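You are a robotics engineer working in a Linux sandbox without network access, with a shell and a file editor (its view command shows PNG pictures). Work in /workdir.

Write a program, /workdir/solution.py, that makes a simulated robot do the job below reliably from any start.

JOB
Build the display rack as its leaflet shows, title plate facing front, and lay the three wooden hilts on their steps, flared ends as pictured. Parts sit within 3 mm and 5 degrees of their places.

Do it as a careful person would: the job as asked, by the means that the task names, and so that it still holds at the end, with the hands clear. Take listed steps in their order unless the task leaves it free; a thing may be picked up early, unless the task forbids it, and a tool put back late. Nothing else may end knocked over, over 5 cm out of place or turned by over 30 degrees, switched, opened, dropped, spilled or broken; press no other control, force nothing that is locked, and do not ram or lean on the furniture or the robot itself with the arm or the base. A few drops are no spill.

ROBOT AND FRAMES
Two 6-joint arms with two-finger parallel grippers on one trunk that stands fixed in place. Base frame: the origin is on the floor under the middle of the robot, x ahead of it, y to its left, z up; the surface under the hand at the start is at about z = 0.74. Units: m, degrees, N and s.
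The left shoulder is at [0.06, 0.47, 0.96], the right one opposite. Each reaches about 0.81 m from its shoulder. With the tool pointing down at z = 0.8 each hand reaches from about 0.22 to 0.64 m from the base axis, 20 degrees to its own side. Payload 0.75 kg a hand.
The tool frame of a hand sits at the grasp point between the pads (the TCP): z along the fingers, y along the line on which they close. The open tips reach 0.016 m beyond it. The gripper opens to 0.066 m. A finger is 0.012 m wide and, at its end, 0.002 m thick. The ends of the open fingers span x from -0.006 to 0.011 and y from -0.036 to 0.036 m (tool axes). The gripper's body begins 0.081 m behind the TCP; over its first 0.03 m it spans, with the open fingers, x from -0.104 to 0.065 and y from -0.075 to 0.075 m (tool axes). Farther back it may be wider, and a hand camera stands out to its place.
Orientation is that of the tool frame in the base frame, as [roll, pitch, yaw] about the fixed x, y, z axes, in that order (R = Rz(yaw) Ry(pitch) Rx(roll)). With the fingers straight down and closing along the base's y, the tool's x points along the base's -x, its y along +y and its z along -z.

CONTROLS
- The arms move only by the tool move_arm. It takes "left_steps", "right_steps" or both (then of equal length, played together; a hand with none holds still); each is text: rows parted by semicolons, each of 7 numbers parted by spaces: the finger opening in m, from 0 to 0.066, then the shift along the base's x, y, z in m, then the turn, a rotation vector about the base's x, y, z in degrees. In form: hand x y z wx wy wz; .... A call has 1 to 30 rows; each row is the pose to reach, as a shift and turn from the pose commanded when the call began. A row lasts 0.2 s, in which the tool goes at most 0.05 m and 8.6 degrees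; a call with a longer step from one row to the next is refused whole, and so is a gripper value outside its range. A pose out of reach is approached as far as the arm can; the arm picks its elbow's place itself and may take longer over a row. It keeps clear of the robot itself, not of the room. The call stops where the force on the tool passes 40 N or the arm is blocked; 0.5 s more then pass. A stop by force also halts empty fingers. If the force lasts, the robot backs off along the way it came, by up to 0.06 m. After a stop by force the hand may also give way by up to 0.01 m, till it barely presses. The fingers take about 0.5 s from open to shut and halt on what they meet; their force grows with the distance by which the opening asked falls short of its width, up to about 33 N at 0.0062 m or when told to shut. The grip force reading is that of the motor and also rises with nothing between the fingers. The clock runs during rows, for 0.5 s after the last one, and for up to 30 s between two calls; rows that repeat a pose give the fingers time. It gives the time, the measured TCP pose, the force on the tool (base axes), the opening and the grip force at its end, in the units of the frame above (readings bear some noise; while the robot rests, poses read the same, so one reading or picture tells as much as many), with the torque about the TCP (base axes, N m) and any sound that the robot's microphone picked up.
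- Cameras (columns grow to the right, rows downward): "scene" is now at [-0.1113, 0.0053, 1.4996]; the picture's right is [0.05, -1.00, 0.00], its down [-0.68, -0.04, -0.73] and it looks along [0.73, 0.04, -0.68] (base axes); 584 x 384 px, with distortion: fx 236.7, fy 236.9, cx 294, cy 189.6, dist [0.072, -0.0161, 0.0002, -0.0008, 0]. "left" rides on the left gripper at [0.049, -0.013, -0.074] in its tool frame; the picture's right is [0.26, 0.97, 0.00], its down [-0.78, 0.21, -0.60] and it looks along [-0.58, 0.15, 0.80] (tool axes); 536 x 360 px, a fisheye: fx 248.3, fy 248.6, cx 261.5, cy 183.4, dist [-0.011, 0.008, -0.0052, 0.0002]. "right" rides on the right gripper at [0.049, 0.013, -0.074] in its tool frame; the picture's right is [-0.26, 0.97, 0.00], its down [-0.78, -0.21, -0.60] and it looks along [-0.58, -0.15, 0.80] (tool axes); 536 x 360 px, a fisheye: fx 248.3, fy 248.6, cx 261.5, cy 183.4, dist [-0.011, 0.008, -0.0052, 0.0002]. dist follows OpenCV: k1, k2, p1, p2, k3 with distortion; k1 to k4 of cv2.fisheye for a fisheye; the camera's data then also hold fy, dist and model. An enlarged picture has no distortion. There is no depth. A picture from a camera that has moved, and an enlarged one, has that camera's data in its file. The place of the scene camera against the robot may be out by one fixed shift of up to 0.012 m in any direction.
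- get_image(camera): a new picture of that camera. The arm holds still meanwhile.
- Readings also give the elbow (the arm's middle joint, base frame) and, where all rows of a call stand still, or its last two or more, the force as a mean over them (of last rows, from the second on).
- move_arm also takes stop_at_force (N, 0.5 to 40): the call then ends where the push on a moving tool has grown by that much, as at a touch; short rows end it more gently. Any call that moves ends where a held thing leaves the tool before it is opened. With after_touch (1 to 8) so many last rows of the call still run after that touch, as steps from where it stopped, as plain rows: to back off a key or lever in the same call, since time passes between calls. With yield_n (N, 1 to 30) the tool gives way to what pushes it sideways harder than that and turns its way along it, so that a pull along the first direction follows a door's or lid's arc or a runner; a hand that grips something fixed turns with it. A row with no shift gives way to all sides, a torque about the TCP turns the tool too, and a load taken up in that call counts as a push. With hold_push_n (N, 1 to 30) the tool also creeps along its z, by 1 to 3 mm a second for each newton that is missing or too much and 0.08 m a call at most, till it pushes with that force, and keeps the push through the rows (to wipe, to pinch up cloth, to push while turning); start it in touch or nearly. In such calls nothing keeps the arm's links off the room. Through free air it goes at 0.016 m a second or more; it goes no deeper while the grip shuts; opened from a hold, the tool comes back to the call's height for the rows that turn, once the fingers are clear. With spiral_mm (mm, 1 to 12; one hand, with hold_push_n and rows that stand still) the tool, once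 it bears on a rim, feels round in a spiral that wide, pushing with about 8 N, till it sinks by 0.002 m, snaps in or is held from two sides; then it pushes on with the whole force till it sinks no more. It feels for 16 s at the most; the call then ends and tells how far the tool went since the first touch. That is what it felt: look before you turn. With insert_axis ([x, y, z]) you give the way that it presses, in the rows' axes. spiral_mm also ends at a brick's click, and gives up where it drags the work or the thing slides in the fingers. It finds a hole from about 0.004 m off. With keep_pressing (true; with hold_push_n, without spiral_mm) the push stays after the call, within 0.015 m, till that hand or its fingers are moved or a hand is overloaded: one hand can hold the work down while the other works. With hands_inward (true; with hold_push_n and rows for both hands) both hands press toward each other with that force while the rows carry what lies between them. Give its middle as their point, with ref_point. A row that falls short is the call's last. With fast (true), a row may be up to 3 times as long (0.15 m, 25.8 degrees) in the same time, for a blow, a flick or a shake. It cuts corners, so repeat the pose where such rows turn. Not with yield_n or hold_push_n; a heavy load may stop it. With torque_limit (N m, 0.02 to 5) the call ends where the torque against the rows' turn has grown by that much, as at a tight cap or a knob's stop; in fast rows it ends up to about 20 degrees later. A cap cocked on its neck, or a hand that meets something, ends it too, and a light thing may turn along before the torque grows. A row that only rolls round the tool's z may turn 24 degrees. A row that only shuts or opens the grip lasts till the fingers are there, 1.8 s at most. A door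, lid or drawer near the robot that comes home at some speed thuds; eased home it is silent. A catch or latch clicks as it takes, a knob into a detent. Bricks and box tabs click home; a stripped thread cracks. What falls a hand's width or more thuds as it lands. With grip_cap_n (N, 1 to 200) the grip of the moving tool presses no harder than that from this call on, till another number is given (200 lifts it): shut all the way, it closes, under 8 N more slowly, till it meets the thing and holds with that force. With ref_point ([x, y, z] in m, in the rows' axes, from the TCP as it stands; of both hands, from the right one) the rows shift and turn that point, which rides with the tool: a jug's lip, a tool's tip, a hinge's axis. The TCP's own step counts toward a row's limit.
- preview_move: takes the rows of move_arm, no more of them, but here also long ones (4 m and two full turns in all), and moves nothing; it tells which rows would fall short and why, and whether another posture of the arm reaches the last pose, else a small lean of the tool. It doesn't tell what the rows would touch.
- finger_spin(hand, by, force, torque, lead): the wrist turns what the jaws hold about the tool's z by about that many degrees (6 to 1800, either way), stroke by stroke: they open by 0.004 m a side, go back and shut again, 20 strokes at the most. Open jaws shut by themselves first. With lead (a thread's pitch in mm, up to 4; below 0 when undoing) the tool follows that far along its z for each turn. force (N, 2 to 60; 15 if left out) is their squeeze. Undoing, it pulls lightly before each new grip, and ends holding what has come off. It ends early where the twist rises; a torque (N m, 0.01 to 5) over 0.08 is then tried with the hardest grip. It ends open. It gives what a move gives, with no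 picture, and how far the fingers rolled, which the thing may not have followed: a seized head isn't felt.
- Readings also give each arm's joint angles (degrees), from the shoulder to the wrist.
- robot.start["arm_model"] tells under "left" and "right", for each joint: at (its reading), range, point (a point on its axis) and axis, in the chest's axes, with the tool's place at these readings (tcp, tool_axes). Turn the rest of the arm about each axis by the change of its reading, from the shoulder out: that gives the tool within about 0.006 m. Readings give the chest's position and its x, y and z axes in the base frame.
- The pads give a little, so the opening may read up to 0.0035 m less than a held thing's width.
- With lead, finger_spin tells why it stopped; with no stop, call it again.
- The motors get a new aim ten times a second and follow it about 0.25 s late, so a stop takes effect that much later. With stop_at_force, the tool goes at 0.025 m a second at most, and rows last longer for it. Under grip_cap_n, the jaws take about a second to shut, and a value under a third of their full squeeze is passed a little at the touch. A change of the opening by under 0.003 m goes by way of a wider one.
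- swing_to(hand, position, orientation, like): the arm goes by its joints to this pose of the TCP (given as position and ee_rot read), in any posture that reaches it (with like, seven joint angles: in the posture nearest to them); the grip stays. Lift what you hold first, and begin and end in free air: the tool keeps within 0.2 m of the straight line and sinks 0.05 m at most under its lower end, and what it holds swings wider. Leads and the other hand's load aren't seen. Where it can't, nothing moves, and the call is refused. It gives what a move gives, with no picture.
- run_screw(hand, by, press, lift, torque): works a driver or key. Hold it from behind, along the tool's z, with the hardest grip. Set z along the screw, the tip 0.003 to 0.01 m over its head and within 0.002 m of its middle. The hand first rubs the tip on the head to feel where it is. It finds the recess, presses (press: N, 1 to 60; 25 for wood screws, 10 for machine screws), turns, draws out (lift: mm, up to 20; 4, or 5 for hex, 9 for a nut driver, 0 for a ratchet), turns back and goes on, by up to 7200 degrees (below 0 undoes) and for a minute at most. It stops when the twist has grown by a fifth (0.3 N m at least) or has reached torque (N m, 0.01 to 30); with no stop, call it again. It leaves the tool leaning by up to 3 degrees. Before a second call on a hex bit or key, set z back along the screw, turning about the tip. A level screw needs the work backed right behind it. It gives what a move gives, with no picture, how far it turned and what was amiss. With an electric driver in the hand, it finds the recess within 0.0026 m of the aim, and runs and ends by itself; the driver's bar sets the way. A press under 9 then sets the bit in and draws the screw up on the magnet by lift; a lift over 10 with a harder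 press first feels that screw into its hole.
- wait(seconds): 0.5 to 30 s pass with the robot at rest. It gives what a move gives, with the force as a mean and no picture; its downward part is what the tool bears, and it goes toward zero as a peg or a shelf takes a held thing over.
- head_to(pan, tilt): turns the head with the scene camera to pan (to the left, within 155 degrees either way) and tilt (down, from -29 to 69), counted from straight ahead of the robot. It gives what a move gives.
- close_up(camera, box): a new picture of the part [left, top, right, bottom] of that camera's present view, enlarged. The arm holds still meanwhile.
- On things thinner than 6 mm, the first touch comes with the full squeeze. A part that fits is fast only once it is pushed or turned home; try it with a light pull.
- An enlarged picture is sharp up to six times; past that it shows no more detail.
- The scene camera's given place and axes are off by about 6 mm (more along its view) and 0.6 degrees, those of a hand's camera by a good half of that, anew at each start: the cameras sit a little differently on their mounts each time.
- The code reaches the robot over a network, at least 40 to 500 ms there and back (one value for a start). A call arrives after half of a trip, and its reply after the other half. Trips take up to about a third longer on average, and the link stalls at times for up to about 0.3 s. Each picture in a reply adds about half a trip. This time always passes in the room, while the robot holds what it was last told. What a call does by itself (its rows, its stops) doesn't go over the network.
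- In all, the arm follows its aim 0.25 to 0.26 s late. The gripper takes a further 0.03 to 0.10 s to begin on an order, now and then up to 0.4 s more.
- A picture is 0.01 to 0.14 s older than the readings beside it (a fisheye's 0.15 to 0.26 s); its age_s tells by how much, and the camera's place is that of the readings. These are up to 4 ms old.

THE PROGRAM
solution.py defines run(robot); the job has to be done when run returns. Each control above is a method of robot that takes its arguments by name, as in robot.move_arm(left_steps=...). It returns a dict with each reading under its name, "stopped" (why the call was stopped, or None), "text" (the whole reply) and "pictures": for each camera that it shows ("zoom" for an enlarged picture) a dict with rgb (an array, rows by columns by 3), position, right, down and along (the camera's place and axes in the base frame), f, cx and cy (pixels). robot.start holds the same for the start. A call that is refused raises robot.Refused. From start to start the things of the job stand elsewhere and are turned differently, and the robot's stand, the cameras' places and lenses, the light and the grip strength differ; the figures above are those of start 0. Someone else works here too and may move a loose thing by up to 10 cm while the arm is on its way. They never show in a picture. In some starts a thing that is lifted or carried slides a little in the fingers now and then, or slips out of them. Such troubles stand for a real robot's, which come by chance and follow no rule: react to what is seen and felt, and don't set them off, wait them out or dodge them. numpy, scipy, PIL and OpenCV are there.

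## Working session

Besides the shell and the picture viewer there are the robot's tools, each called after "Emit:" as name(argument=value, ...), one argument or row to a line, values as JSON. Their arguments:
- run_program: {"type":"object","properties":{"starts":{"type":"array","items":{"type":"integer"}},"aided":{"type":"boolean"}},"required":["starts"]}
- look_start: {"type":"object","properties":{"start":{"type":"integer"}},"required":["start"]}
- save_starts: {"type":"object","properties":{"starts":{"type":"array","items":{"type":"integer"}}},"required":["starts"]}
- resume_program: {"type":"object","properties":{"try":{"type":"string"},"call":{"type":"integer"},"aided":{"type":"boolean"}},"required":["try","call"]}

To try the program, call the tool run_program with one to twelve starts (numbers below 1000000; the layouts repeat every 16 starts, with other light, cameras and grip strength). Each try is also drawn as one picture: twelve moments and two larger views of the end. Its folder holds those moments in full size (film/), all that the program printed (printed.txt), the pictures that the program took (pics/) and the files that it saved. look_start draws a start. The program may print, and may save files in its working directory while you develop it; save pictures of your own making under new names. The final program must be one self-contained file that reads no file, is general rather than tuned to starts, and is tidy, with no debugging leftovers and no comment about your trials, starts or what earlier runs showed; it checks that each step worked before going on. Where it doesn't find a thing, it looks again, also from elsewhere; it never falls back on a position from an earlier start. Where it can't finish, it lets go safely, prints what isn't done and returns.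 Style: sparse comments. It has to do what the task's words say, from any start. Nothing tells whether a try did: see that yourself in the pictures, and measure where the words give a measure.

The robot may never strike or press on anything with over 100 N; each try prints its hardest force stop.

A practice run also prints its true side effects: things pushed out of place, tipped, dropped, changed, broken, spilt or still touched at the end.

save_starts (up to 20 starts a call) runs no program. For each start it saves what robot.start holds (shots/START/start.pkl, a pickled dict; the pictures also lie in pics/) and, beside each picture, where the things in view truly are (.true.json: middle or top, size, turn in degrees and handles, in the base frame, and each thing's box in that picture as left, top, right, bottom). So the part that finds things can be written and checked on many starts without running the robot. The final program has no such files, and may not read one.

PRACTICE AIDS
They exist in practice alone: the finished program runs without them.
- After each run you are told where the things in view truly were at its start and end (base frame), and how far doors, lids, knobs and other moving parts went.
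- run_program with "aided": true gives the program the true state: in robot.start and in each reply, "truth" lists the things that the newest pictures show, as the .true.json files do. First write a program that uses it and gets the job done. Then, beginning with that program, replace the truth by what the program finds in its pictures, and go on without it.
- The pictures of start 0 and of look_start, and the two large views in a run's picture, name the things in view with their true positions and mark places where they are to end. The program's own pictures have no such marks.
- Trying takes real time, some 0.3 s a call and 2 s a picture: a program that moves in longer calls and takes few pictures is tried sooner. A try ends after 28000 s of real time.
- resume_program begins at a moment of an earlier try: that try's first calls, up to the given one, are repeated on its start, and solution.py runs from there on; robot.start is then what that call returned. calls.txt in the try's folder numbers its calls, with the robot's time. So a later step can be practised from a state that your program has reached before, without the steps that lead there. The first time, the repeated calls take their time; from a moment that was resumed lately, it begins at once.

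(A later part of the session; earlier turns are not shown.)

```bash
cd /workdir && cat src/f_kinds.py src/g_find.py
```

```text
# ---------------------------------------------------------------- sorts of parts

class Grasp:
    """The tool's pose in a part's frame."""

    def __init__(self, T, width, cost=0.0):
        self.T, self.width, self.cost = T, width, cost
        self.opening = min(width + 14, WIDEST)

    def turned(self, S):
        return Grasp(S @ self.T, self.width, self.cost)


def backed(T, mm):
    return T @ at(0, 0, -mm)


class Kind:
    """How a part looks, how it can lie and where it can be pinched.

    colour: brightness range, redness and greenness, as logarithms against the mat.
    turns: the rotations that leave it the same. downs: directions that can point down at rest.
    pinches: point, closing axis, width, how far the tips pass the point, and cost.
    """

    def __init__(self, name, count, shape, colour, turns, downs, pinches, homes=()):
        self.name, self.count, self.shape, self.colour = name, count, shape, colour
        self.downs, self.pinches, self.homes = downs, pinches, homes
        self.turns = [pose(R=R) for R in turns]
        self.centre = (shape.points.min(0) + shape.points.max(0)) / 2
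        self.radius = np.linalg.norm(shape.points - self.centre, axis=1).max()
        self.pitch = np.clip(self.radius / 25, 1.4 * MM, 3 * MM)
        self.last_seen = np.array([0, 0.35, 0])

    def grasps(self):
        found, own, turns = [], Obstacles(self.shape.solids), np.array(self.turns)
        for (point, axis, width, depth, cost), flip, k in itertools.product(self.pinches, SIDES, range(24)):
            z = rot(axis, 15 * k) @ np.roll(axis, 1)
            T = pose(np.array(point) * MM, np.c_[np.cross(flip * axis, z), flip * axis, z]) @ at(-TIP[0], 0, depth - TIP[2])
            grasp = Grasp(T, width, cost)
            hand = fingers_at(T, width + 2) + fingers_at(backed(T, 12), grasp.opening) + [(T, PALM_SHAPES[1])]
            twins = turns @ T
            if not any(np.abs(twins - g.T).max((1, 2)).min() < 1e-4 for g in found) and own.clearance(hand, MM, 0) > 0:
                found.append(grasp)
        return found

    def resting(self, R):
        return pose(-(R @ self.centre) * [1, 1, 0] - EZ * (self.shape.points @ R[2]).min(), R)

    def rests(self, downs):
        """Poses on the plane z = 0, turned in steps that the edge search can bridge."""
        poses = []
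        for down in map(unit, downs):
            period = 360 / sum(np.allclose(S[:3, :3] @ down, down) for S in self.turns)
            count = int(np.ceil(np.radians(period) * self.radius / (3.2 * self.pitch))) if period > 20 else 1
            R = align(down, -EZ) if down[2] < 0.99 else rot(EX, 180)
            poses += [self.resting(rot(EZ, period * k / count) @ R) for k in range(count)]
        return poses

    def leanings(self):
        """More directions that may point down where the part leans on something."""
        if self.radius > 0.05:
            return [unit(d) + 0.17 * e for d in self.downs for e in (EX, -EX, EZ, -EZ) if abs(unit(d) @ e) < 0.5]
        z, turn = 1 - (np.arange(70) + 0.5) / 35, np.arange(70) * 2.39996
        found = list(map(unit, self.downs))
        for d in np.c_[np.sqrt(1 - z * z) * np.cos(turn), np.sqrt(1 - z * z) * np.sin(turn), z]:
            if min(between(S[:3, :3] @ d, other) for other in found for S in self.turns) > 15:
                found.append(d)
        return found[len(self.downs):]

    def likeness(self, rgb, mat):
        """From 0 to 1: how like this part's colour each pixel is."""
        r, g, b = np.moveaxis(np.log((rgb + 6) / (np.float32(mat) + 6)), -1, 0)
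        low, high, red, green = self.colour
        light = (r + g + b) / 3
        off = ((light - np.clip(light, low, high)) / 0.2) ** 2 + ((r - b - red) / 0.26) ** 2
        return np.exp(-0.5 * (off + ((g - (r + b) / 2 - green) / 0.14) ** 2) ** 2)


def sorts():
    def about(axis, count):
        return [rot(axis, 360 * k / count) for k in range(count)]

    def hilt(colour, look, x):
        return Kind(colour + " hilt", 1, hilt_shape(), look, about(EZ, 24), [(1, 0, -0.02)],
                    [((0, 0, -3), EY, 33, 9, 0)], [at(x, -310, 22) @ pose(R=rot(EX, 90 * s)) for s in SIDES])

    black = (-2.5, -0.75, -0.42, -0.04)
    upright = Kind("upright", 2, upright_shape(), (-0.25, 0.7, -0.04, 0.02), about(EZ, 1), [-EZ, EY, -EY],
                   [((8, 0, 38), EY, 19, 4, 0), ((-15, 0, 25), EY, 19, 4, 0.8), ((42, 0, 70), EY, 19, 4, 1.2),
                    ((-50, 0, 15), EY, 19, 4, 3.0), ((55, 0, 20), EY, 19, 4, 2.0),
                    ((50, 0, 72), EX, 50, 4, 3.0), ((-52, 0, 15), EZ, 30, 4, 3.0)],
                   [at(57.5, y, 16) for y in (215, 285)])
    rail = Kind("rail", 1, rail_shape(), (-0.4, 0.4, 0.33, 0.02), about(EZ, 2) + [rot(EX, 180), rot(EY, 180)], [-EZ, EY],
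                [((s, 0, 0), axis, width, 3, cost + (s / 90) ** 2) for s in (0, 28, 42, 60, 78, 104)
                 for axis, width, cost in ((EY, 24, 0), (EZ, 13.6, 0.5))], [at(112.5, -305, 16.8, 90)])
    peg = Kind("peg", 2, peg_shape(), black, about(EZ, 24), [-EZ, (1, 0, 0.09), EZ],
               [((0, 0, 53), EY, 14.8, 4, 0), ((0, 0, 36.5), EY, 11.3, 4, 0), ((0, 0, 22.5), EY, 20.8, 4, 0.6),
                ((0, 0, 10), EY, 7.2, 3, 0.8)])
    saddle = Kind("saddle", 6, saddle_shape(), black, about(EZ, 2), [-EZ, EY, EZ, EX, (0.684, 0, -0.73)],
                  [((0, 0, 4), EY, 16, 2, 0), ((14, 0, 7), EY, 16, 3, 0.4), ((0, 0, 10), EX, 42, 3, 0.4),
                   ((0, 0, -6), EY, 9, 2, 1.0)])
    plate = Kind("title plate", 1, plate_shape(), (-0.8, 0.7, 0.5, 0.2), about(EZ, 1), [EX, -EX],
                 [((0, 0, 20), EX, 2.9, 3, 0), ((0, 27, 19), EX, 2.9, 3, 1.0), ((0, -27, 19), EX, 2.9, 3, 1.0),
                  ((0, 20, 15), EZ, 30, 0.7, 1.0), ((0, -20, 15), EZ, 30, 0.7, 1.0)], [at(-152.5, 0, 0.5)])
    return [upright, rail, peg, saddle, plate, hilt("cream", (0.15, 0.9, -0.12, 0.0), -47.5),
            hilt("red", (-0.8, 0.1, 0.6, -0.32), 27.5), hilt("brown", (-0.9, -0.25, 0.02, -0.09), -122.5)]


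# ---------------------------------------------------------------- finding parts

class Overhead(View):
    """What one eye saw of a rectangle of the table, redrawn as if it looked straight down."""

    def __init__(self, views, low, high, pitch):
        self.eye, self.pitch = views[0].frame.world[:3, 3], pitch
        x, y = np.meshgrid(np.arange(low[0], high[0], pitch), np.arange(high[1], low[1], -pitch))
        P = np.dstack([x, y, 0 * x])
        rgb, seen = np.zeros(P.shape, np.float32), np.zeros(x.shape, np.uint8)
        for view in views:
            uv = view.project(P)
            here = view.inside(uv, 2)
            blur = round(0.3 * pitch * view.f[0] / self.eye[2], 1)
            rgb[here], seen[here] = lookup(view.smooth(blur * (blur > 0.5)), uv[here]), 1
        super().__init__(dict(rgb=rgb, f=self.eye[2] / pitch, cx=(self.eye[0] - low[0]) / pitch,
                              cy=(high[1] - self.eye[1]) / pitch), Frame(pose(self.eye, np.diag([1.0, -1, -1]))))
        self.ground, self.seen = P, cv2.erode(seen, np.ones((5, 5), np.uint8))

    def showing(self, things):
        """A mask that leaves out what these things cover."""
        P = self.ground[1::3, 1::3]
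        covered = hidden(self.eye, P.reshape(-1, 3), things).reshape(P.shape[:2]).astype(np.uint8)
        return 1 - cv2.dilate(cv2.resize(covered, tuple(self.size), interpolation=cv2.INTER_NEAREST), np.ones((3, 3), np.uint8))

    def prepare(self, likeness):
        """Edge strength near each pixel for 16 directions, first of either sign and then darker inside."""
        self.alike = cv2.dilate(likeness.astype(np.float32), np.ones((5, 5), np.uint8)) * self.seen
        level = np.log(self.image + 12)
        gx, gy = (cv2.Sobel(level, cv2.CV_32F, i, 1 - i, scale=1 / 8) for i in (1, 0))
        xx, xy, yy = ((a * b).mean(-1) for a, b in ((gx, gx), (gx, gy), (gy, gy)))
        maps = np.zeros((2, 16) + self.seen.shape, np.float32)
        for k in range(16):
            c, s = np.float32([np.cos(k * np.pi / 8), np.sin(k * np.pi / 8)])
            along = c * c * xx + 2 * c * s * xy + s * s * yy
            edge = along / (along + 5 * (xx + yy - along) + 0.04 ** 2) * self.alike
            for signed, e in enumerate((edge, edge * ((c * gx + s * gy).sum(-1) > 0))):
                maps[signed, k] = cv2.GaussianBlur(e, (0, 0), 0.9)
        self.maps = maps.ravel()
        return self

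    def scores(self, shape, T, reach, spacing):
        """How well the edges of a shape fit at each shift of up to so many pixels."""
        thing = Frame(T, shape=shape)
        m = Marks(self, thing, [thing], spacing)
        steps, (w, h) = np.arange(-reach, reach + 1), self.size
        if len(m) < 8:
            return np.zeros((len(steps), len(steps)))
        turn = np.rint(np.arctan2(m.normal[:, 1], m.normal[:, 0]) * 8 / np.pi).astype(int) % 16
        index = (turn + 16 * (m.sign != 0)) * w * h + np.rint(m.uv).astype(int) @ [1, w]
        found = self.maps.take(index[:, None] + (steps[:, None] * w + steps).ravel(), mode="clip")
        return (m.weight @ found / (m.weight.sum() + 2)).reshape(len(steps), -1)

    def proposals(self, kind, poses, spots, reach):
        """Scores and poses of the best fits round each spot, the best first."""
        out, n = [], int(reach / self.pitch) + 1
        for spot in spots:
            u, v = np.rint(self.project(spot)).astype(int)
            if self.alike[max(v - n, 0):v + n, max(u - n, 0):u + n].sum() * self.pitch ** 2 < 0.3 * kind.radius ** 2:
                continue
            starts = [shifted(T, spot) for T in poses]
            all_scores = np.array([self.scores(kind.shape, T, n, kind.radius / self.pitch / 4) for T in starts])
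            for _ in range(6):
                k, i, j = np.unravel_index(all_scores.argmax(), all_scores.shape)
                scale = self.pitch * (1 - apply(starts[k], kind.centre)[2] / self.eye[2])
                out.append((all_scores[k, i, j], shifted(starts[k], np.array([j - n, n - i, 0]) * scale)))
                all_scores[:, max(i - 3, 0):i + 4, max(j - 3, 0):j + 4] = 0
        return sorted(out, key=lambda p: -p[0])


def grid(low, high, step):
    x, y = (np.linspace(a, b, 1 + max(1, int(np.ceil((b - a) / step)))) for a, b in zip(low[:2], high[:2]))
    return np.array([(a, b, 0) for a in (x[1:] + x[:-1]) / 2 for b in (y[1:] + y[:-1]) / 2])


FLAT, TUMBLED = spread([2, 2, 0.4], [0.4, 0.4, 5]), spread(5, 7)
AREA = np.array([[-0.27, -0.56], [0.3, 0.54]])


class Part(Frame):
    def __init__(self, kind, T, sigma):
        super().__init__(T, None, kind.shape, kind.name)
        self.kind, self.placed, self.merit, self.misses = kind, False, 0.0, []
        self.loosen(sigma)

    @property
    def centre(self):
        return apply(self.world, self.kind.centre)

    def loosen(self, sigma):
        """A prior about the part's middle, in the kit's axes."""
        return self.expect(carried(sigma, shifted(self.world, -self.centre)))

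    def rate(self, fit):
        """The merit, from 0 to 1, tells how well the edges and the colour bear the pose out."""
        marks, self.merit = [m for m in fit.marks if m.thing is self], 0.0
        if marks:
            quality, count = fit.quality(self)
            whole = sum(len(Marks(m.view, self, [self])) for m in marks)
            alike = np.concatenate([np.max([self.kind.likeness(lookup(m.view.image, m.uv + k * MM * m.scale[:, None] * m.normal),
                                                               m.view.mat) for k in (-2, 2)], axis=0) for m in marks])
            self.merit = quality * min(1, 2.5 * count / max(whole, 1), 2.0 * alike.mean(), count / 25)
        return self.merit


class Bench:
    """What is known of the things on the table, in the kit's frame."""

    def __init__(self, robot):
        self.robot, self.kinds = robot, sorts()
        self.mat, self.room = Frame(shape=mat_shape()), Frame(shape=room_shape())
        self.plinth = Frame(shape=plinth_shape())
        self.plinth.play = spread([0.4, 0.4, 0.02], [0.01, 0.01, 0.1])
        self.parts, self.refuted, self.head, self.whole = [], [], None, None

    @property
    def things(self):
        return [self.mat, self.plinth] + self.parts

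    def loose(self, kind):
        return [p for p in self.parts if p.kind is kind and not p.placed]

    def missing(self, kind):
        return kind.count - sum(p.kind is kind for p in self.parts)

    def balance(self, views):
        """Notes the mat's colour in views from one eye."""
        P = grid((-0.17, -0.42), (0.29, 0.41), 0.02) + EZ * MM
        P = P[~hidden(views[0].frame.world[:3, 3], P, self.things + [self.room] + views[0].bystanders)]
        seen = np.vstack([lookup(v.image, uv)[v.inside(uv)] for v in views for uv in [v.project(P)]])
        for view in views:
            view.mat = np.median(seen if len(seen) > 10 else view.image.reshape(-1, 3), axis=0)

    def zooms(self, view, P):
        """Enlarged pictures from the head that cover these points."""
        uv = view.project(P)
        uv = uv[view.inside(uv)]
        tile, low, high = view.size * 0.58 * view.f[0] / view.size[0], uv.min(0), uv.max(0)
        counts = np.maximum(np.ceil(((high - low) / tile - 0.1) / 0.9), 1).astype(int)
        last = np.clip(high - tile, 0, view.size - tile)
        corners = map(np.array, itertools.product(*map(np.linspace, np.minimum(low, last), last, counts)))
        boxes = [np.r_[c, c + tile].astype(int).tolist() for c in corners if ((uv >= c) & (uv < c + tile)).all(1).sum() > 3]
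        return [View(self.robot.close_up(camera="scene", box=box)["pictures"]["zoom"], view.frame) for box in boxes]

    def find_kit(self):
        """Fixes the kit's frame. Returns the pose of the robot's base in it."""
        kit = Shape(0)
        kit.rows, kit.solids = self.mat.shape.rows[:8] + self.plinth.shape.rows, self.plinth.shape.solids
        kit = Kind("kit", 1, kit, None, [], [], [])
        for pan, tilt in ((0, 47), (0, 40), (15, 52), (-15, 52)):
            self.robot.head_to(pan=pan, tilt=tilt)
            picture = self.robot.get_image(camera="scene")["pictures"]["scene"]
            guess = shifted(camera_pose(picture), [-0.5, 0, -0.752])
            self.head = Frame(guess)
            self.whole = View(picture, self.head)
            plan = Overhead([self.whole], (-0.55, -0.75), (0.6, 0.75), 0.004)
            plan.prepare(plan.seen)
            poses = [at(0, 0, 0, yaw) for yaw in np.arange(-12, 13, 2)]
            for _, T in plan.proposals(kit, poses, grid((-0.21, -0.21), (0.21, 0.21), 0.14), 0.072)[:8]:
                self.head.T = inv(T) @ guess
                self.head.expect(np.diag(spread(6, 0.6) ** 2) + carried(spread([4, 4, 2], [0.2, 0.2, 1.5]), self.head.T))
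                if Fit([self.whole], self.things, self.things, [self.head]).search().refine().quality()[0] > 0.42:
                    return self.head.T @ inv(camera_pose(picture))
        raise Trouble("the plinth is nowhere to be seen")

    def photograph(self, bystanders):
        views = self.zooms(self.whole, grid(*AREA, 0.04))
        for view in views:
            view.bystanders = bystanders
        self.head.expect(4 * self.head.cov + np.diag(spread(0.5, 0.05) ** 2))
        Fit(views, self.things, self.things + [self.room], [self.head]).search(2).refine()
        self.balance(views)
        return views

    def supported(self, kind, T, eye):
        """The pose moved along the line of sight onto the plinth, the mat or the table."""
        centre = apply(T, kind.centre)
        for level, thing in ((PLINTH_TOP, self.plinth), (0.0, self.mat), (TABLE, None)):
            move = (centre - eye) * level * MM / (centre[2] - eye[2])
            if thing is None or thing.shape.solids[0].distance((centre + move) * [1, 1, 0] - EZ * MM * np.sign(0.5 - level)) < 0:
                return shifted(T, move)

    def examine(self, kind, T, views, sigma):
        part = Part(kind, T, sigma)
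        part.rate(Fit(views, [part], self.things + [self.room, part], [part]).search(2, 400).refine((2.0, 0.9)))
        return part

    def overlaps(self, part):
        others = Obstacles(solids_of((p.world, p.shape) for p in self.parts + [self.plinth]))
        twin = any(np.linalg.norm(p.centre - part.centre) < 12 * MM for p in self.parts)
        return twin or others.clearance([(part.world, part.shape)], 0.0) < -3 * MM

    def candidates(self, kind, views, area, downs, sigma):
        """Fitted guesses at parts of this kind in the area that lie with one of these sides down."""
        border = kind.radius + 0.06
        plan = Overhead(views, area[0] - border, area[1] + border, kind.pitch)
        known = [p for p in self.parts if p.kind.colour == kind.colour] + views[0].bystanders
        plan.prepare(kind.likeness(plan.image, views[0].mat) * plan.showing(known))
        step = np.clip(0.16 * plan.eye[2], 0.05, 0.12)
        proposals = plan.proposals(kind, kind.rests(downs), grid(*area, step), step / 2)
        found, tried = [], []
        for score, T in proposals:
            T = self.supported(kind, T, plan.eye)
            centre = apply(T, kind.centre)
            rivals = sum(np.linalg.norm(centre - c) < 0.6 * kind.radius for c in tried)
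            if score > max(0.22, 0.55 * proposals[0][0]) and rivals < 3 + len(downs) // 3 and len(tried) < 14 + 5 * self.missing(kind):
                tried.append(centre)
                found.append(self.examine(kind, T, views, sigma))
        return found

    def hunt(self, kinds, views, area=AREA, thorough=False, enough=0.6):
        """Adds the missing parts of these kinds, and those that could be taken for them, that the views show."""
        kinds = [k for k in self.kinds if any(k.colour == other.colour for other in kinds)]
        self.adopt([self.examine(k, T, views, spread([1, 1, 0.4], [0.4, 0.4, 1]))
                    for k in kinds if self.missing(k) for T in k.homes], max(enough, 0.6))
        found = []
        for kind in filter(self.missing, kinds):
            found += self.candidates(kind, views, area, kind.downs if thorough else kind.downs[:2], FLAT)
        self.adopt(found, max(enough, 0.7) if thorough else enough)
        for kind in filter(self.missing, kinds) if thorough else ():
            found += self.candidates(kind, views, area, kind.downs + kind.leanings(), TUMBLED)
        self.adopt(found, enough)

    def adopt(self, found, enough):
        for part in sorted(found, key=lambda p: -p.merit):
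            doubted = sum(p.kind is part.kind and np.linalg.norm(p.centre - part.centre) < 15 * MM for p in self.refuted)
            if part.merit > enough + 0.1 * doubted and self.missing(part.kind) and not self.overlaps(part):
                self.parts.append(part)
```

```bash
cd /workdir && cat src/h_plan.py
```

```text
# ---------------------------------------------------------------- the leaflet's steps

class Goal:
    """A seat on a host. The nose, a point of the part, goes in first and so many mm deep."""

    way, firm, leaves = -EZ, True, True
    probes, give, skew = ([0.2, -2, -4.5],), 2.8 * MM, 1.2

    def __init__(self, name, kind, host, seat, depth, nose=(0, 0, 0)):
        self.name, self.kind, self.host, self.seat = name, kind, host, seat
        self.depth, self.nose, self.part = depth, np.array(nose) * MM, None

    @property
    def world(self):
        return self.host.part.world @ self.seat

    @property
    def hosts(self):
        return [self.host.part]

    def stage(self, parts):
        return self

    def book(self, part):
        self.part, part.placed, part.play = part, True, spread([0.3 if self.firm else 1.5, 0.3, 0.3], 0.25)
        part.attach(self.host.part)

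    def before(self, mm, aside=0.0):
        """The part's pose with its nose that far short of the hole."""
        return shifted(self.world, aside - self.way * (self.depth + mm) * MM)

    def error(self, T):
        """How far the nose is short of its seat and how far aside, in mm."""
        d = (apply(T, self.nose) - apply(self.world, self.nose)) / MM
        return -d @ self.way, d - self.way * (d @ self.way)

    def name_sides(self, part):
        """Of the poses that look the same, gives the part the one nearest to the seat."""
        part.T = part.T @ min(self.kind.turns, key=lambda S: gap(part.world @ S, self.world)[1])

    def engaged(self, part):
        T = min((part.world @ S for S in self.kind.turns), key=lambda T: gap(T, self.world)[1])
        short, aside = self.error(T)
        return -40 < short < self.depth - 3 and np.linalg.norm(aside) < 3 and gap(T, self.world)[1] < 12

    def met(self, part):
        centre = apply(self.world, self.kind.centre)
        return np.linalg.norm(part.centre - centre) < 2 * MM and between(part.world[:3, 2], self.world[:3, 2]) < 3.5


class Window(Goal):
    """The rail on the line through both windows: first balanced in the right one, then centred."""

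    way, firm = EY, False
    probes, give = ([0.2, -2, -4], [-6.5], [-9], [-12]), 1.9 * MM

    def __init__(self, kind, base, uprights, first=None):
        self.uprights, self.first, self.leaves = uprights, first, first is None
        self.tolerance, self.skew = (0.4, 3) if first else (2, 1.2)
        self.y, face = (0, SLOT_Y - 9.5) if first else (-68, -SLOT_Y - 9.5)
        super().__init__("rail", kind, base, at(0, self.y, 0, 90), self.y + 116 - face, (116, 0, 0))

    @property
    def world(self):
        a, b = (apply(u.world, np.array([WINDOW_X, 0, WINDOW_Z]) * MM) for u in self.hosts)
        return pose((a + b) / 2, align(EY, b - a)) @ self.seat

    @property
    def hosts(self):
        return [u.part for u in self.uprights]

    def stage(self, parts):
        return self if self.engaged(parts[0]) and parts[0].centre[1] > -0.085 else self.first

    def engaged(self, part):
        ends = apply(part.world, np.outer(SIDES, self.nose))
        a, b = ends[np.argsort(ends[:, 1])]
        window = apply(self.hosts[0].world, np.array([WINDOW_X, 0, WINDOW_Z]) * MM)
        return a[1] < window[1] < b[1] + 6 * MM and np.linalg.norm(np.cross(window - a, unit(b - a))) < 5 * MM

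    def met(self, part):
        return self.first and self.engaged(part) and np.linalg.norm((part.centre - self.world[:3, 3]) * [0.4, 1, 0.4]) < 0.9 * MM


def leaflet(kinds, plinth):
    upright, rail, peg, saddle, plate, *hilts = kinds
    names = {-1: "right", 1: "left"}
    base = Goal("plinth", None, None, None, 0)
    base.part = plinth
    uprights = [Goal(names[j] + " upright", upright, base, at(SLOT_X, j * SLOT_Y, PLINTH_TOP), 15, (0, 0, -15)) for j in SIDES]
    tie = Window(rail, base, uprights, Window(rail, base, uprights))
    pegs = [Goal(names[j] + " peg", peg, tie, at(j * RAIL_HOLE, 0, 6.8 - 20.2), 20.2) for j in SIDES]
    saddles = [Goal("%s saddle of step %d" % (names[j], k + 1), saddle, host, at(STEPS[k][0], 0, STEPS[k][1]), 10.3, (0, 0, -10.3))
               for j, host in zip(SIDES, uprights) for k in (2, 1, 0)]
    title = Goal("title plate", plate, base, at(PLATE_X, 0, PLINTH_TOP - PLATE_DEPTH), PLATE_DEPTH)
    laid = [Goal(kind.name, kind, base, at(SLOT_X + x, 0, PLINTH_TOP + z + HILT_REST) @ pose(R=rot(EX, 90)), 9)
            for kind, (x, z) in zip(hilts, STEPS)]
    return uprights + [tie] + pegs + saddles + [title] + laid


# ---------------------------------------------------------------- choosing arms and grasps

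HANDOVER, NEVER = 2.5, np.inf
BACK_OFF = 45.0


def tight(obstacles, placed):
    room = obstacles.clearance(placed, 10 * MM, -0.6 * MM) / MM
    return (3 / (room + 1)) ** 2 if room > -0.6 else NEVER


def strain(arm, T):
    """The cost of a posture: a stretched arm and a straight wrist are hard to steer."""
    q = arm.solve(T, margin=0.02)
    if q is None:
        return NEVER
    limits = np.minimum(q - arm.chain.low, arm.chain.high - q)
    return (0.5 / max(q[2] - 0.2, 0.05)) ** 2 + (0.3 / max(q[4], 0.05)) ** 2 + 3 * np.exp(-limits.min() / 0.08)


def cheapest(options, exact, bound=NEVER, most=40):
    """Of pairs of a lower bound and an item, the one whose exact cost is least."""
    best = (bound, None)
    for low, item in sorted(options, key=lambda o: o[0])[:most]:
        if low >= best[0]:
            break
        cost, result = exact(low, item, best[0])
        if cost < best[0]:
            best = (cost, result)
    return best if best[1] is not None else (NEVER, None)


class Planner:
    """Finds the way of a part to one goal: a first grasp, then as many hand-overs as it takes."""

    def __init__(self, bench, arms, goal):
        self.bench, self.arms, self.goal, self.kind = bench, arms, goal, goal.kind
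        self.scene = self.obstacles([p for p in bench.loose(goal.kind) if p.parent is not None or goal.engaged(p)])
        self.known = {}

    def obstacles(self, without):
        things = self.bench.things + [self.bench.room]
        return Obstacles(solids_of((t.world, t.shape) for t in things if t not in without))

    def remembered(self, key, work):
            self.known[key] = work()

    def crowding(self, arm, obstacles, T, grasp):
        q = arm.solve(T, margin=0.02)
        cost = tight(obstacles, arm.hand(T, grasp.opening - 4) + arm.limbs(q))
        return cost + (0.3 * tight(obstacles, arm.hand(backed(T, 20), grasp.opening)) if cost < NEVER else 0)

    def placing(self, arm, grasp, turns=None):
        """The cost of setting the part in with this grasp, and which of its like turns to use."""
        goal, seat, high = self.goal, self.goal.world, self.goal.before(16)
        options = []
        for S in turns or self.kind.turns:
            T = seat @ S @ grasp.T
            eye = T @ arm.mount
            sight = apply(inv(eye), apply(seat, goal.nose))
            cost = strain(arm, T) if (np.abs(sight[:2]) < sight[2] * np.array([1.1, 0.65])).all() else NEVER
            if cost < NEVER:
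                cost = max(cost, strain(arm, high @ S @ grasp.T)) + 0.1 * strain(arm, backed(T, 30))
                cost += 1.5 * (1 - abs(eye[:3, :3] @ unit(sight) @ goal.way)) ** 2 + (np.linalg.norm(sight) / 0.16) ** 2
                options.append((grasp.cost + cost + 3 * max(eye[2, 2] + 0.3, 0), S))

        def exact(low, S, _):
            cost = self.crowding(arm, self.scene, seat @ S @ grasp.T, grasp)
            if cost < NEVER:
                cost = max(cost, tight(self.scene, arm.hand(high @ S @ grasp.T, grasp.width)))
            return low + cost, S

        return cheapest([o for o in options if o[0] < NEVER], exact, most=12)

    def onward(self, arm, grasp, passes, bound=NEVER):
        """The cost from here on, and either the turn for the goal or the hand-over that comes next."""
        direct = self.remembered((arm, grasp), lambda: self.placing(arm, grasp))
        if passes == 0 or min(direct[0], bound) < HANDOVER + 1:
            return direct
        taker, mine = self.arms[-arm.side], grasp.T
        options = []
        for other in self.kind.grasps:
            rest = self.onward(taker, other, 0)[0] if passes == 1 else HANDOVER + 1 + other.cost
            for S in self.kind.turns[::1 + len(self.kind.turns) // 12] if rest < NEVER else ():
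                T = S @ other.T
                apart = np.linalg.norm(apply(T, TIP * MM) - apply(mine, TIP * MM))
                spread_ = between(T[:3, 2], mine[:3, 2])
                if apart > 9 * MM and (spread_ > 55 or apart > 0.1):
                    options.append((HANDOVER + rest + ((spread_ - 105) / 90) ** 2, (other, S, rest)))
        giver = Obstacles(solids_of(arm.hand(mine, grasp.width + 6) + arm.hand(backed(mine, 15), grasp.opening)[:2]))

        def exact(low, item, best):
            other, S, rest = item
            turned = other.turned(S)
            cost = low + tight(giver, taker.hand(turned.T, other.opening - 4))
            if cost < best and passes > 1:
                cost += self.remembered((taker, other, 1), lambda: self.onward(taker, other, 1))[0] - rest
            if cost >= best:
                return NEVER, None
            more, X = self.meeting(arm, grasp, taker, turned)
            return cost + more, (X, turned)

        handed = cheapest(options, exact, min(direct[0], bound), most=250 if passes == 1 else 60)
        return min(direct, handed, key=lambda plan: plan[0])

    def meeting(self, giver, grasp, taker, other):
        """Where in the air the part can change hands."""
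        a, b = grasp.T, other.T
        across = unit(apply(a, [0, 0, -0.2]) - apply(b, [0, 0, -0.2])) * giver.side
        middle = (a[:3, 3] + b[:3, 3]) / 2
        front = apply(giver.base, [0.37, 0, 0])
        place = np.array([min(front[0], -0.02), front[1], 0.13 + self.kind.radius * 0.6])
        options = []
        for roll, yaw in itertools.product(range(0, 360, 20), (-25, 0, 25)):
            R = rot(EZ, yaw) @ rot(EY, roll) @ align(across, EY)
            X = pose(place - R @ middle, R)
            eyes = (X @ a @ giver.mount)[2, 2], (X @ b @ taker.mount)[2, 2]
            if max(eyes) < 0.3:
                cost = strain(giver, X @ a)
                cost += strain(taker, X @ b) if cost < NEVER else 0
                if cost < NEVER and max(strain(giver, backed(X @ a, BACK_OFF)), strain(taker, backed(X @ b, BACK_OFF))) < NEVER:
                    options.append((0.5 * cost + sum(max(e + 0.5, 0) for e in eyes), X))

        def exact(low, X, _):
            bodies = [arm.hand(X @ T, 40) + arm.limbs(arm.solve(X @ T, margin=0.02)) for arm, T in ((giver, a), (taker, b))]
            clear = self.scene.clearance(bodies[0] + bodies[1] + [(X, self.kind.shape)], 25 * MM, 20 * MM) > 20 * MM
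            clear = clear and Obstacles(solids_of(bodies[0][2:])).clearance(bodies[1][3:], 25 * MM, 20 * MM) > 20 * MM
            return (low if clear else NEVER), X

        return cheapest(options, exact, most=8)

    def fetch(self, parts):
        """The arm, the part and the grasp to begin with."""
        options = []
        for part in parts:
            engaged, around = self.goal.engaged(part), self.obstacles([part])
            if engaged:
                self.goal.name_sides(part)
            awkward = 3.0 * (len(parts) > 1 and part.world[2, 2] < 0.9) + 20 * engaged
            for arm, grasp in itertools.product(self.arms.values(), self.kind.grasps):
                picks = []
                for S in self.kind.turns:
                    T = part.world @ S @ grasp.T
                    cost = strain(arm, T) if T[2, 2] < 0.1 else NEVER
                    if cost < NEVER:
                        cost += 0.2 * strain(arm, backed(T, BACK_OFF)) + 3 * max((T @ arm.mount)[2, 2] + 0.3, 0)
                        cost += 0.2 * strain(arm, self.goal.world @ S @ grasp.T if engaged else shifted(T, 0.04 * EZ))
                        picks.append((0.6 * cost + 3 * sum(gap(T, M)[1] < 25 for M in part.misses), S))

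                def exact(low, S, _):
                    return low + self.crowding(arm, around, part.world @ S @ grasp.T, grasp), S

                for cost, S in [cheapest([p], exact) for p in picks] if engaged else [cheapest(picks, exact, most=8)]:
                    if cost < NEVER:
                        options.append((cost - awkward, arm, part, grasp, S, engaged))

        best = (NEVER, None)
        for passes in range(3):
            def total(low, option, bound):
                cost, arm, part, grasp, S, engaged = option
                rest = self.placing(arm, grasp, [S]) if engaged else self.onward(arm, grasp, passes, bound - cost)
                return cost + rest[0], option

            bounded = [(o[0] + (HANDOVER + 1 + 0.5 * o[3].cost / max(passes, 1)) * passes, o) for o in options]
            best = min(best, cheapest(bounded, total, best[0], most=(2000, 25, 6)[passes]), key=lambda plan: plan[0])
        if not options:
            raise Trouble("no hand gets at the %s" % self.kind.name)
        _, arm, part, grasp, S, _ = best[1] or min(options, key=lambda o: o[0] + o[3].cost)
        return arm, part, grasp.turned(S)
```

```bash
cd /workdir && cat src/i_job.py
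```

```text
# ---------------------------------------------------------------- the job

SNUG, SLID = spread([1.2, 0.4, 1.2], [1.0, 3, 1.0]), spread([6, 0.6, 6], [2, 13, 2])


class Job:
    def __init__(self, robot):
        self.robot, self.bench = robot, Bench(robot)
        self.arms = {side: Arm(robot, side) for side in SIDES}
        self.goals = leaflet(self.bench.kinds, self.bench.plinth)

    # -- getting about

    def obstacles(self, arm):
        other = self.arms[-arm.side]
        things = [t for t in self.bench.things + [self.bench.room] if t is not arm.held]
        return Obstacles(solids_of([(t.world, t.shape) for t in things] + other.body(other.q)))

    def go(self, arm, T, opening=None):
        q = arm.solve(T, margin=0.0)
        if q is None:
            raise Trouble("the %s arm doesn't reach that far" % arm.name)
        arm.follow(arm.route(q, self.obstacles(arm), opening), opening=opening)

    def park(self, arm):
        if np.abs(arm.q - arm.rest).max() > 0.2:
            arm.follow(arm.route(arm.rest, self.obstacles(arm)))

    def move_by(self, arm, *shifts, **options):
        """Takes the first of these shifts that the arm can make."""
        for shift in shifts:
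            T = shifted(arm.tool.world, shift)
            if arm.line(T) is not None:
                return arm.glide(T, **options)

    def stand_off(self, arm, T, opening):
        """A pose behind a grasp from which the hand can look before it is near anything."""
        obstacles, poses = self.obstacles(arm), [backed(T, mm) for mm in (BACK_OFF, 60, 80, 100, 30)]
        poses = [P for P in poses if arm.line(P, T) is not None] or [T]
        return max(poses, key=lambda P: obstacles.clearance(arm.hand(P, opening), 15 * MM))

    def withdraw(self, arm):
        back = -arm.tool.world[:3, 2]
        self.move_by(arm, back * BACK_OFF * MM, back * 25 * MM, 30 * MM * EZ, touching=True)

    # -- seeing

    def silhouette(self, arm):
        return [Frame(T, shape=shape, grow=2 * MM) for T, shape in arm.hand(arm.tool.world, arm.width) + arm.limbs(arm.q)]

    def look(self, arm, parts=(), hosts=()):
        """Fits the camera, the parts within their priors and the hosts within their play."""
        bench = self.bench
        view = arm.picture()
        view.bystanders = arm.fingers + self.silhouette(self.arms[-arm.side])
        things, blockers = bench.things, bench.things + [bench.room]
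        fixed = [t for t in things if t not in parts]
        doubt, located = arm.doubt, False
        for arm.doubt in (doubt, 9 * doubt):
            arm.predict()
            fit = Fit([view], fixed, blockers, [arm.camera])
            if np.sqrt(np.diag(arm.expected)[:3].max()) > 1.5 * MM:
                fit.search()
            quality, count = fit.refine().quality()
            located = quality > 0.45
            if located or count < 150:
                break
        if not located:
            arm.doubt = doubt
            arm.predict()
        for part in parts:
            Fit([view], [part], blockers, [part]).search(3, 800)
        free = ([arm.camera] if located else []) + list(parts) + [host.expect(host.play) for host in hosts]
        fit = Fit([view], things, blockers, free).refine()
        if located:
            arm.learn()
        bench.balance([view])
        for part in parts:
            part.rate(fit)
        return fit

    def look_at_held(self, arm, hosts=()):
        part = arm.held
        start, found = part.T, []
        for sigma in (SNUG, SLID):
            part.expect(carried(sigma, inv(arm.tool.T @ pose(TIP * MM)) @ start), start)
            if found:
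                part.rate(Fit(views, [part], self.bench.things + [self.bench.room], [part]).search(4, 3000).refine())
            else:
                views = self.look(arm, [part], hosts).views
            found.append((part.merit - 0.05 * len(found), part.T))
            if part.merit > 0.62:
                break
        part.merit, part.T = max(found, key=lambda f: f[0])

    def survey(self, kinds, **options):
        for arm in self.arms.values():
            self.park(arm)
        views = self.bench.photograph([f for arm in self.arms.values() for f in self.silhouette(arm)])
        self.bench.hunt(kinds, views, **options)
        return views

    def get_bearings(self):
        for arm in self.arms.values():
            arm.follow([arm.rest])
        base = self.bench.find_kit()
        for arm in self.arms.values():
            arm.base = base
            arm.place(arm.q)
        self.survey(self.bench.kinds)
        for arm in self.arms.values():
            for x, y, yaw, tilt in ((-0.12, 0.2, 0, 5), (-0.06, 0.26, 80, 20), (-0.1, 0.13, -80, -20)):
                T = pose([x, y * arm.side, 0.2], rot(EZ, yaw * arm.side) @ rot(EY, -tilt) @ DOWN)
                if arm.solve(T) is not None:
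                    self.go(arm, T)
                    view = self.look(arm).views[0]
                    if arm.mount_quality < 0.85:
                        arm.calibrate(view)
            self.park(arm)

    def search(self, kind):
        """Looks for a part: from the head, then from above with the hands."""
        bench = self.bench
        views = self.survey([kind])
        if not bench.loose(kind):
            bench.hunt([kind], views, thorough=True, enough=0.55)
        spots = sorted(grid((-0.26, -0.5), (0.24, 0.52), 0.17), key=lambda p: np.linalg.norm(p[:2] - kind.last_seen[:2]))
        for spot in spots:
            if bench.loose(kind):
                return
            for arm in sorted(self.arms.values(), key=lambda a: -a.side * spot[1]):
                T = self.vantage(arm, spot)
                if T is not None:
                    self.park(self.arms[-arm.side])
                    self.go(arm, T, WIDEST)
                    bench.hunt([kind], self.look(arm).views, spot[:2] + [[-0.11], [0.11]], thorough=True, enough=0.55)
                    break
        if not bench.loose(kind):
            raise Trouble("no %s is to be found" % kind.name)

    def vantage(self, arm, spot, distance=0.25):
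        """A pose of the tool from which the camera looks down on the spot."""
        options, obstacles = [], self.obstacles(arm)
        for yaw, lean in itertools.product(range(0, 360, 30), (-40, -20, 0, 20)):
            R = rot(EZ, yaw) @ rot(EX, 180 + lean)
            T = pose(spot, R) @ pose(-distance * unit([0, -0.25, 1])) @ arm.tool.T
            options.append((0.3 * strain(arm, T) + ((lean + 14) / 25) ** 2, T))

        def exact(low, T, _):
            return (low if obstacles.clearance(arm.body(arm.solve(T, margin=0.02), WIDEST)) > 25 * MM else NEVER), T

        return cheapest(options, exact)[1]

    def sight(self, arm, part):
        """Whether a loose part still lies as it did. If not, the view is searched for it."""
        bench, before = self.bench, part.world
        part.loosen(spread(2.5, 3))
        views = self.look(arm, [part]).views
        if part.merit < 0.6:
            bench.parts.remove(part)
            again = bench.examine(part.kind, before, views, TUMBLED)
            count = len(bench.parts)
            bench.hunt([part.kind], views, part.centre[:2] + [[-0.12], [0.12]], thorough=True,
                       enough=max(0.5, part.merit + 0.04, again.merit + 0.02))
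            if any(np.linalg.norm(p.centre - part.centre) < part.kind.radius for p in bench.parts[count:]):
                return False
            if again.merit > part.merit + 0.03:
                part.T, part.merit = again.T, again.merit
            if part.merit < 0.45 or not bench.missing(part.kind):
                bench.refuted.append(part)
                return False
            bench.parts.append(part)
        distance, turn = gap(before @ pose(part.kind.centre), part.world @ pose(part.kind.centre))
        return distance < 8 * MM and turn < 10

    # -- taking and giving

    def close_on(self, arm, part, grasp):
        for back in (9, 3, 0):
            arm.glide(backed(part.world @ grasp.T, back), rest=back == 0)
        T = part.world @ grasp.T
        arm.grip(0)
        if not EMPTY < arm.width or abs(arm.width - grasp.width + 1) > 5:
            part.misses.append(T)
            arm.grip(grasp.opening)
            self.withdraw(arm)
            raise Trouble("the %s wasn't caught" % part.name)
        between_fingers = inv(arm.tool.world) @ T
        part.parent, part.T = arm.camera, arm.tool.T @ pose(between_fingers[:3, 3] * [1, 0, 1]) @ inv(grasp.T)
        arm.held = part

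    def pick(self, arm, part, grasp, lift):
        self.park(self.arms[-arm.side])
        part.kind.last_seen = part.centre
        self.go(arm, self.stand_off(arm, part.world @ grasp.T, grasp.opening), grasp.opening)
        if not self.sight(arm, part):
            return
        arm.glide(backed(part.world @ grasp.T, 20))
        self.look(arm, [part.loosen(spread(1, 1))])
        self.close_on(arm, part, grasp)
        if lift:
            self.move_by(arm, 22 * MM * EZ, 12 * MM * EZ, speed=0.25, touching=True)
            self.move_by(arm, 50 * MM * EZ, 25 * MM * EZ)
        self.look_at_held(arm)

    def let_go(self, arm, by=10):
        part, arm.held = arm.held, None
        if part.parent is arm.camera:
            part.attach(None)
        arm.relax()
        arm.grip(min(arm.width + by, WIDEST))
        self.withdraw(arm)

    def hand_over(self, giver, X, grasp):
        taker, part = self.arms[-giver.side], giver.held
        self.park(taker)
        self.go(giver, giver.tool_for(X))
        self.look_at_held(giver)
        self.go(taker, self.stand_off(taker, part.world @ grasp.T, grasp.opening), grasp.opening)
        for back in (20, None):
            self.look(taker, [part.loosen(spread(1.5, 1))])
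            if back:
                taker.glide(backed(part.world @ grasp.T, back))
        self.close_on(taker, part, grasp)
        self.let_go(giver, 14)
        self.park(giver)
        self.look_at_held(taker)

    def put_down(self, arm, goal):
        """Lays what the hand holds on a free spot, turned much as it is needed, to be found and taken anew."""
        part, kind, obstacles = arm.held, arm.held.kind, self.obstacles(arm)
        shoulder, options = apply(arm.base, arm.chain.shoulder), []
        for down, yaw in itertools.product(kind.downs[:2], range(0, 360, 30)):
            down = min((part.world[:3, :3] @ S[:3, :3] @ unit(down) for S in kind.turns), key=lambda d: d[2])
            R = align(down, -EZ) @ part.world[:3, :3]
            rest = kind.resting(rot(EZ, yaw + np.degrees(np.arctan2(R[0, 1], R[1, 1]))) @ R)
            turn = min(gap(rest @ S, goal.world)[1] for S in kind.turns) / 30 + between(down, -EZ) / 60
            for spot in grid((-0.17, -0.43), (0.3, 0.41), 0.04):
                X = shifted(rest, spot + 3 * MM * EZ)
                far = (np.linalg.norm((spot - shoulder)[:2]) - 0.44) / 0.08
                if abs(far) < 3 and obstacles.clearance([(shifted(X, 7 * MM * EZ), kind.shape)], 5 * MM, 4 * MM) > 4 * MM:
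                    options.append((turn + far ** 2 + strain(arm, arm.tool_for(X)) + strain(arm, arm.tool_for(shifted(X, 0.05 * EZ))), X))

        def exact(cost, X, _):
            body = arm.hand(arm.tool_for(X), arm.width + 10) + [(shifted(X, 7 * MM * EZ), part.shape)]
            return cost + 3 * tight(obstacles, body), X

        X = cheapest(options, exact, most=300)[1]
        if X is not None:
            self.go(arm, arm.tool_for(shifted(X, 0.05 * EZ)))
            arm.glide(arm.tool_for(shifted(X, -3 * MM * EZ)), 0.25, touching=True)
        self.let_go(arm)
        self.bench.parts.remove(part)
        part.kind.last_seen = part.centre

    # -- setting in

    def slant(self, arm, goal):
        """A sideways drift for the approach that keeps the big joints turning one way and the part clear."""
        q, obstacles = arm.solve(arm.tool_for(goal.before(0)), margin=0.0), self.obstacles(arm)
        if q is None:
            raise Trouble("the %s arm doesn't reach the place" % arm.name)
        rates = np.linalg.inv(arm.motion(q, apply(goal.before(0), goal.nose)))[:3, :3]

        def worth(u):
            margin = np.abs(rates @ (goal.way - u)) / np.linalg.norm(np.cross(rates, goal.way), axis=1)
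            X = goal.before(14, 14 * MM * u)
            room = obstacles.clearance([(X, goal.kind.shape)] + arm.hand(arm.tool_for(X), arm.width), 5 * MM)
            return min(margin.min(), 0.2) + 0.08 * room / MM

        return max((0.22 * rot(goal.way, a) @ EX for a in range(0, 360, 30)), key=worth)

    def enter(self, arm, goal):
        """Tries until the nose is in the hole, aiming where the misses so far make it likeliest."""
        part, way = arm.held, goal.way
        steps = np.arange(-2.4, 2.5, 0.2)
        places = np.array([a * EX + b * np.cross(way, EX) for a in steps for b in steps])
        catch = 0.6 * np.exp(-0.5 * (np.linalg.norm(places[:, None] - places, axis=2) / 0.6) ** 2)
        belief = (1 + (places ** 2).sum(1) / 0.3) ** -2
        u = self.slant(arm, goal) * goal.leaves
        for _ in range(12):
            aim = places[np.argmax(catch @ belief)]

            def stop(mm):
                return goal.before(mm, (aim + u * max(mm - 1, 0)) * MM)

            arm.glide(arm.tool_for(stop(15 if goal.leaves else 12)), touching=True)
            arm.glide(arm.tool_for(stop(7.5)), 0.15, rest=1)
            self.look_at_held(arm, goal.hosts)
            if part.merit < 0.35:
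                raise Trouble("the %s can't be seen in the fingers" % part.name)
            if gap(part.world, goal.world)[1] > goal.skew:
                continue
            nose = apply(part.world, goal.nose)
            for stage in ([4.5], [2]) + goal.probes:
                due = arm.inch(nose, [apply(stop(mm), goal.nose) for mm in stage], way)
                miss = apply(part.world, goal.nose) - due
                nose = due + 0.55 * miss if stage[-1] > 0 else due
                if stage[-1] == 2 and np.linalg.norm(np.cross(nose - apply(stop(2), goal.nose), way)) > 1.2 * MM:
                    break
                if stage[-1] < 0 and -miss @ way > goal.give:
                    belief = belief * (1 - catch[np.argmin(np.linalg.norm(places - aim, axis=1))])
                    break
            else:
                return
        raise Trouble("the %s doesn't go in" % part.name)

    def press_home(self, arm, goal):
        for push in (4, 6, 8):
            self.move_by(arm, goal.way * (goal.error(arm.held.world)[0] + push) * MM, speed=0.1, touching=True)
            arm.relax()
            self.look_at_held(arm, goal.hosts)
            if goal.error(arm.held.world)[0] < 1.5:
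                return True
        return False

    def slide_home(self, arm, goal):
        """Goes on by stretches, looking after each, so as not to drag the hosts along."""
        part = arm.held
        for _ in range(12):
            self.look_at_held(arm, goal.hosts)
            short = goal.error(part.world)[0]
            if abs(short) < goal.tolerance:
                break
            if abs(short) > 6:
                left = np.sign(short) * max(abs(short) - 30, 3)
                arm.glide(arm.tool_for(shifted(goal.world, -goal.way * left * MM)), 0.15, touching=True)
            else:
                self.move_by(arm, goal.way * short * MM, speed=0.1, rest=1, touching=True)
        return True

    def set_in(self, arm, goal):
        part = arm.held
        if not goal.engaged(part):
            self.go(arm, arm.tool_for(goal.before(35)) if arm.solve(arm.tool_for(goal.before(35))) is not None
                    else arm.tool_for(goal.before(20)))
            self.look_at_held(arm, goal.hosts)
        for _ in range(3):
            if goal.error(part.world)[0] > goal.depth - 3:
                self.enter(arm, goal)
            if (self.press_home if goal.firm else self.slide_home)(arm, goal):
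                break
            arm.glide(arm.tool_for(goal.before(8)), touching=True)
        else:
            raise Trouble("the %s jams" % part.name)
        self.let_go(arm)
        self.look(arm, [part.loosen(spread(1.2, 1.5))], goal.hosts)

    # -- the steps

    def advance(self, goal):
        """Does what comes next for this goal."""
        bench = self.bench
        arm = next((a for a in self.arms.values() if a.held), None)
        if arm is None:
            arm, part, grasp = Planner(bench, self.arms, goal).fetch(bench.loose(goal.kind))
            return self.pick(arm, part, grasp, lift=not goal.engaged(part))
        part = arm.held
        if not goal.engaged(part):
            grasp = Grasp(inv(part.world) @ arm.tool.world, arm.width + 1)
            planner = Planner(bench, self.arms, goal)
            plan = planner.onward(arm, grasp, 1)[1]
            plan = planner.onward(arm, grasp, 2)[1] if plan is None else plan
            if plan is None:
                return self.put_down(arm, goal)
            if isinstance(plan, tuple):
                return self.hand_over(arm, *plan)
            part.T = part.T @ inv(plan)
        self.park(self.arms[-arm.side])
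        self.set_in(arm, goal)
        if part.merit < 0.4:
            bench.parts.remove(part)
        elif goal.met(part):
            goal.book(part)

    def recover(self, goal, give_up):
        for arm in self.arms.values():
            if arm.held and arm.width < EMPTY:
                arm.held.kind.last_seen = arm.held.centre
                self.bench.parts.remove(arm.held)
                arm.held = None
                arm.grip(30)
            if arm.held and give_up and goal.engaged(arm.held):
                self.let_go(arm)
            if arm.held and give_up:
                self.put_down(arm, goal)

    def achieve(self, goal):
        troubles = 0
        for _ in range(25):
            try:
                if not self.bench.loose(goal.kind):
                    self.search(goal.kind)
                self.advance(goal.stage(self.bench.loose(goal.kind)))
                if goal.part:
                    return
            except Trouble as trouble:
                print("%s: %s" % (goal.name, trouble))
                troubles += 1
                if troubles > 6:
                    break
                self.recover(goal, troubles % 2 == 0)
        raise Trouble("the %s isn't in place" % goal.name)

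    def work(self):
        self.get_bearings()
        for goal in self.goals:
            self.achieve(goal)
        for arm in self.arms.values():
            self.park(arm)


def run(robot):
    job = Job(robot)
    try:
        job.work()
        print("The rack is built.")
    except Trouble as trouble:
        print("Stopped, since %s. Not done: %s." % (trouble, ", ".join(g.name for g in job.goals if g.part is None)))
```

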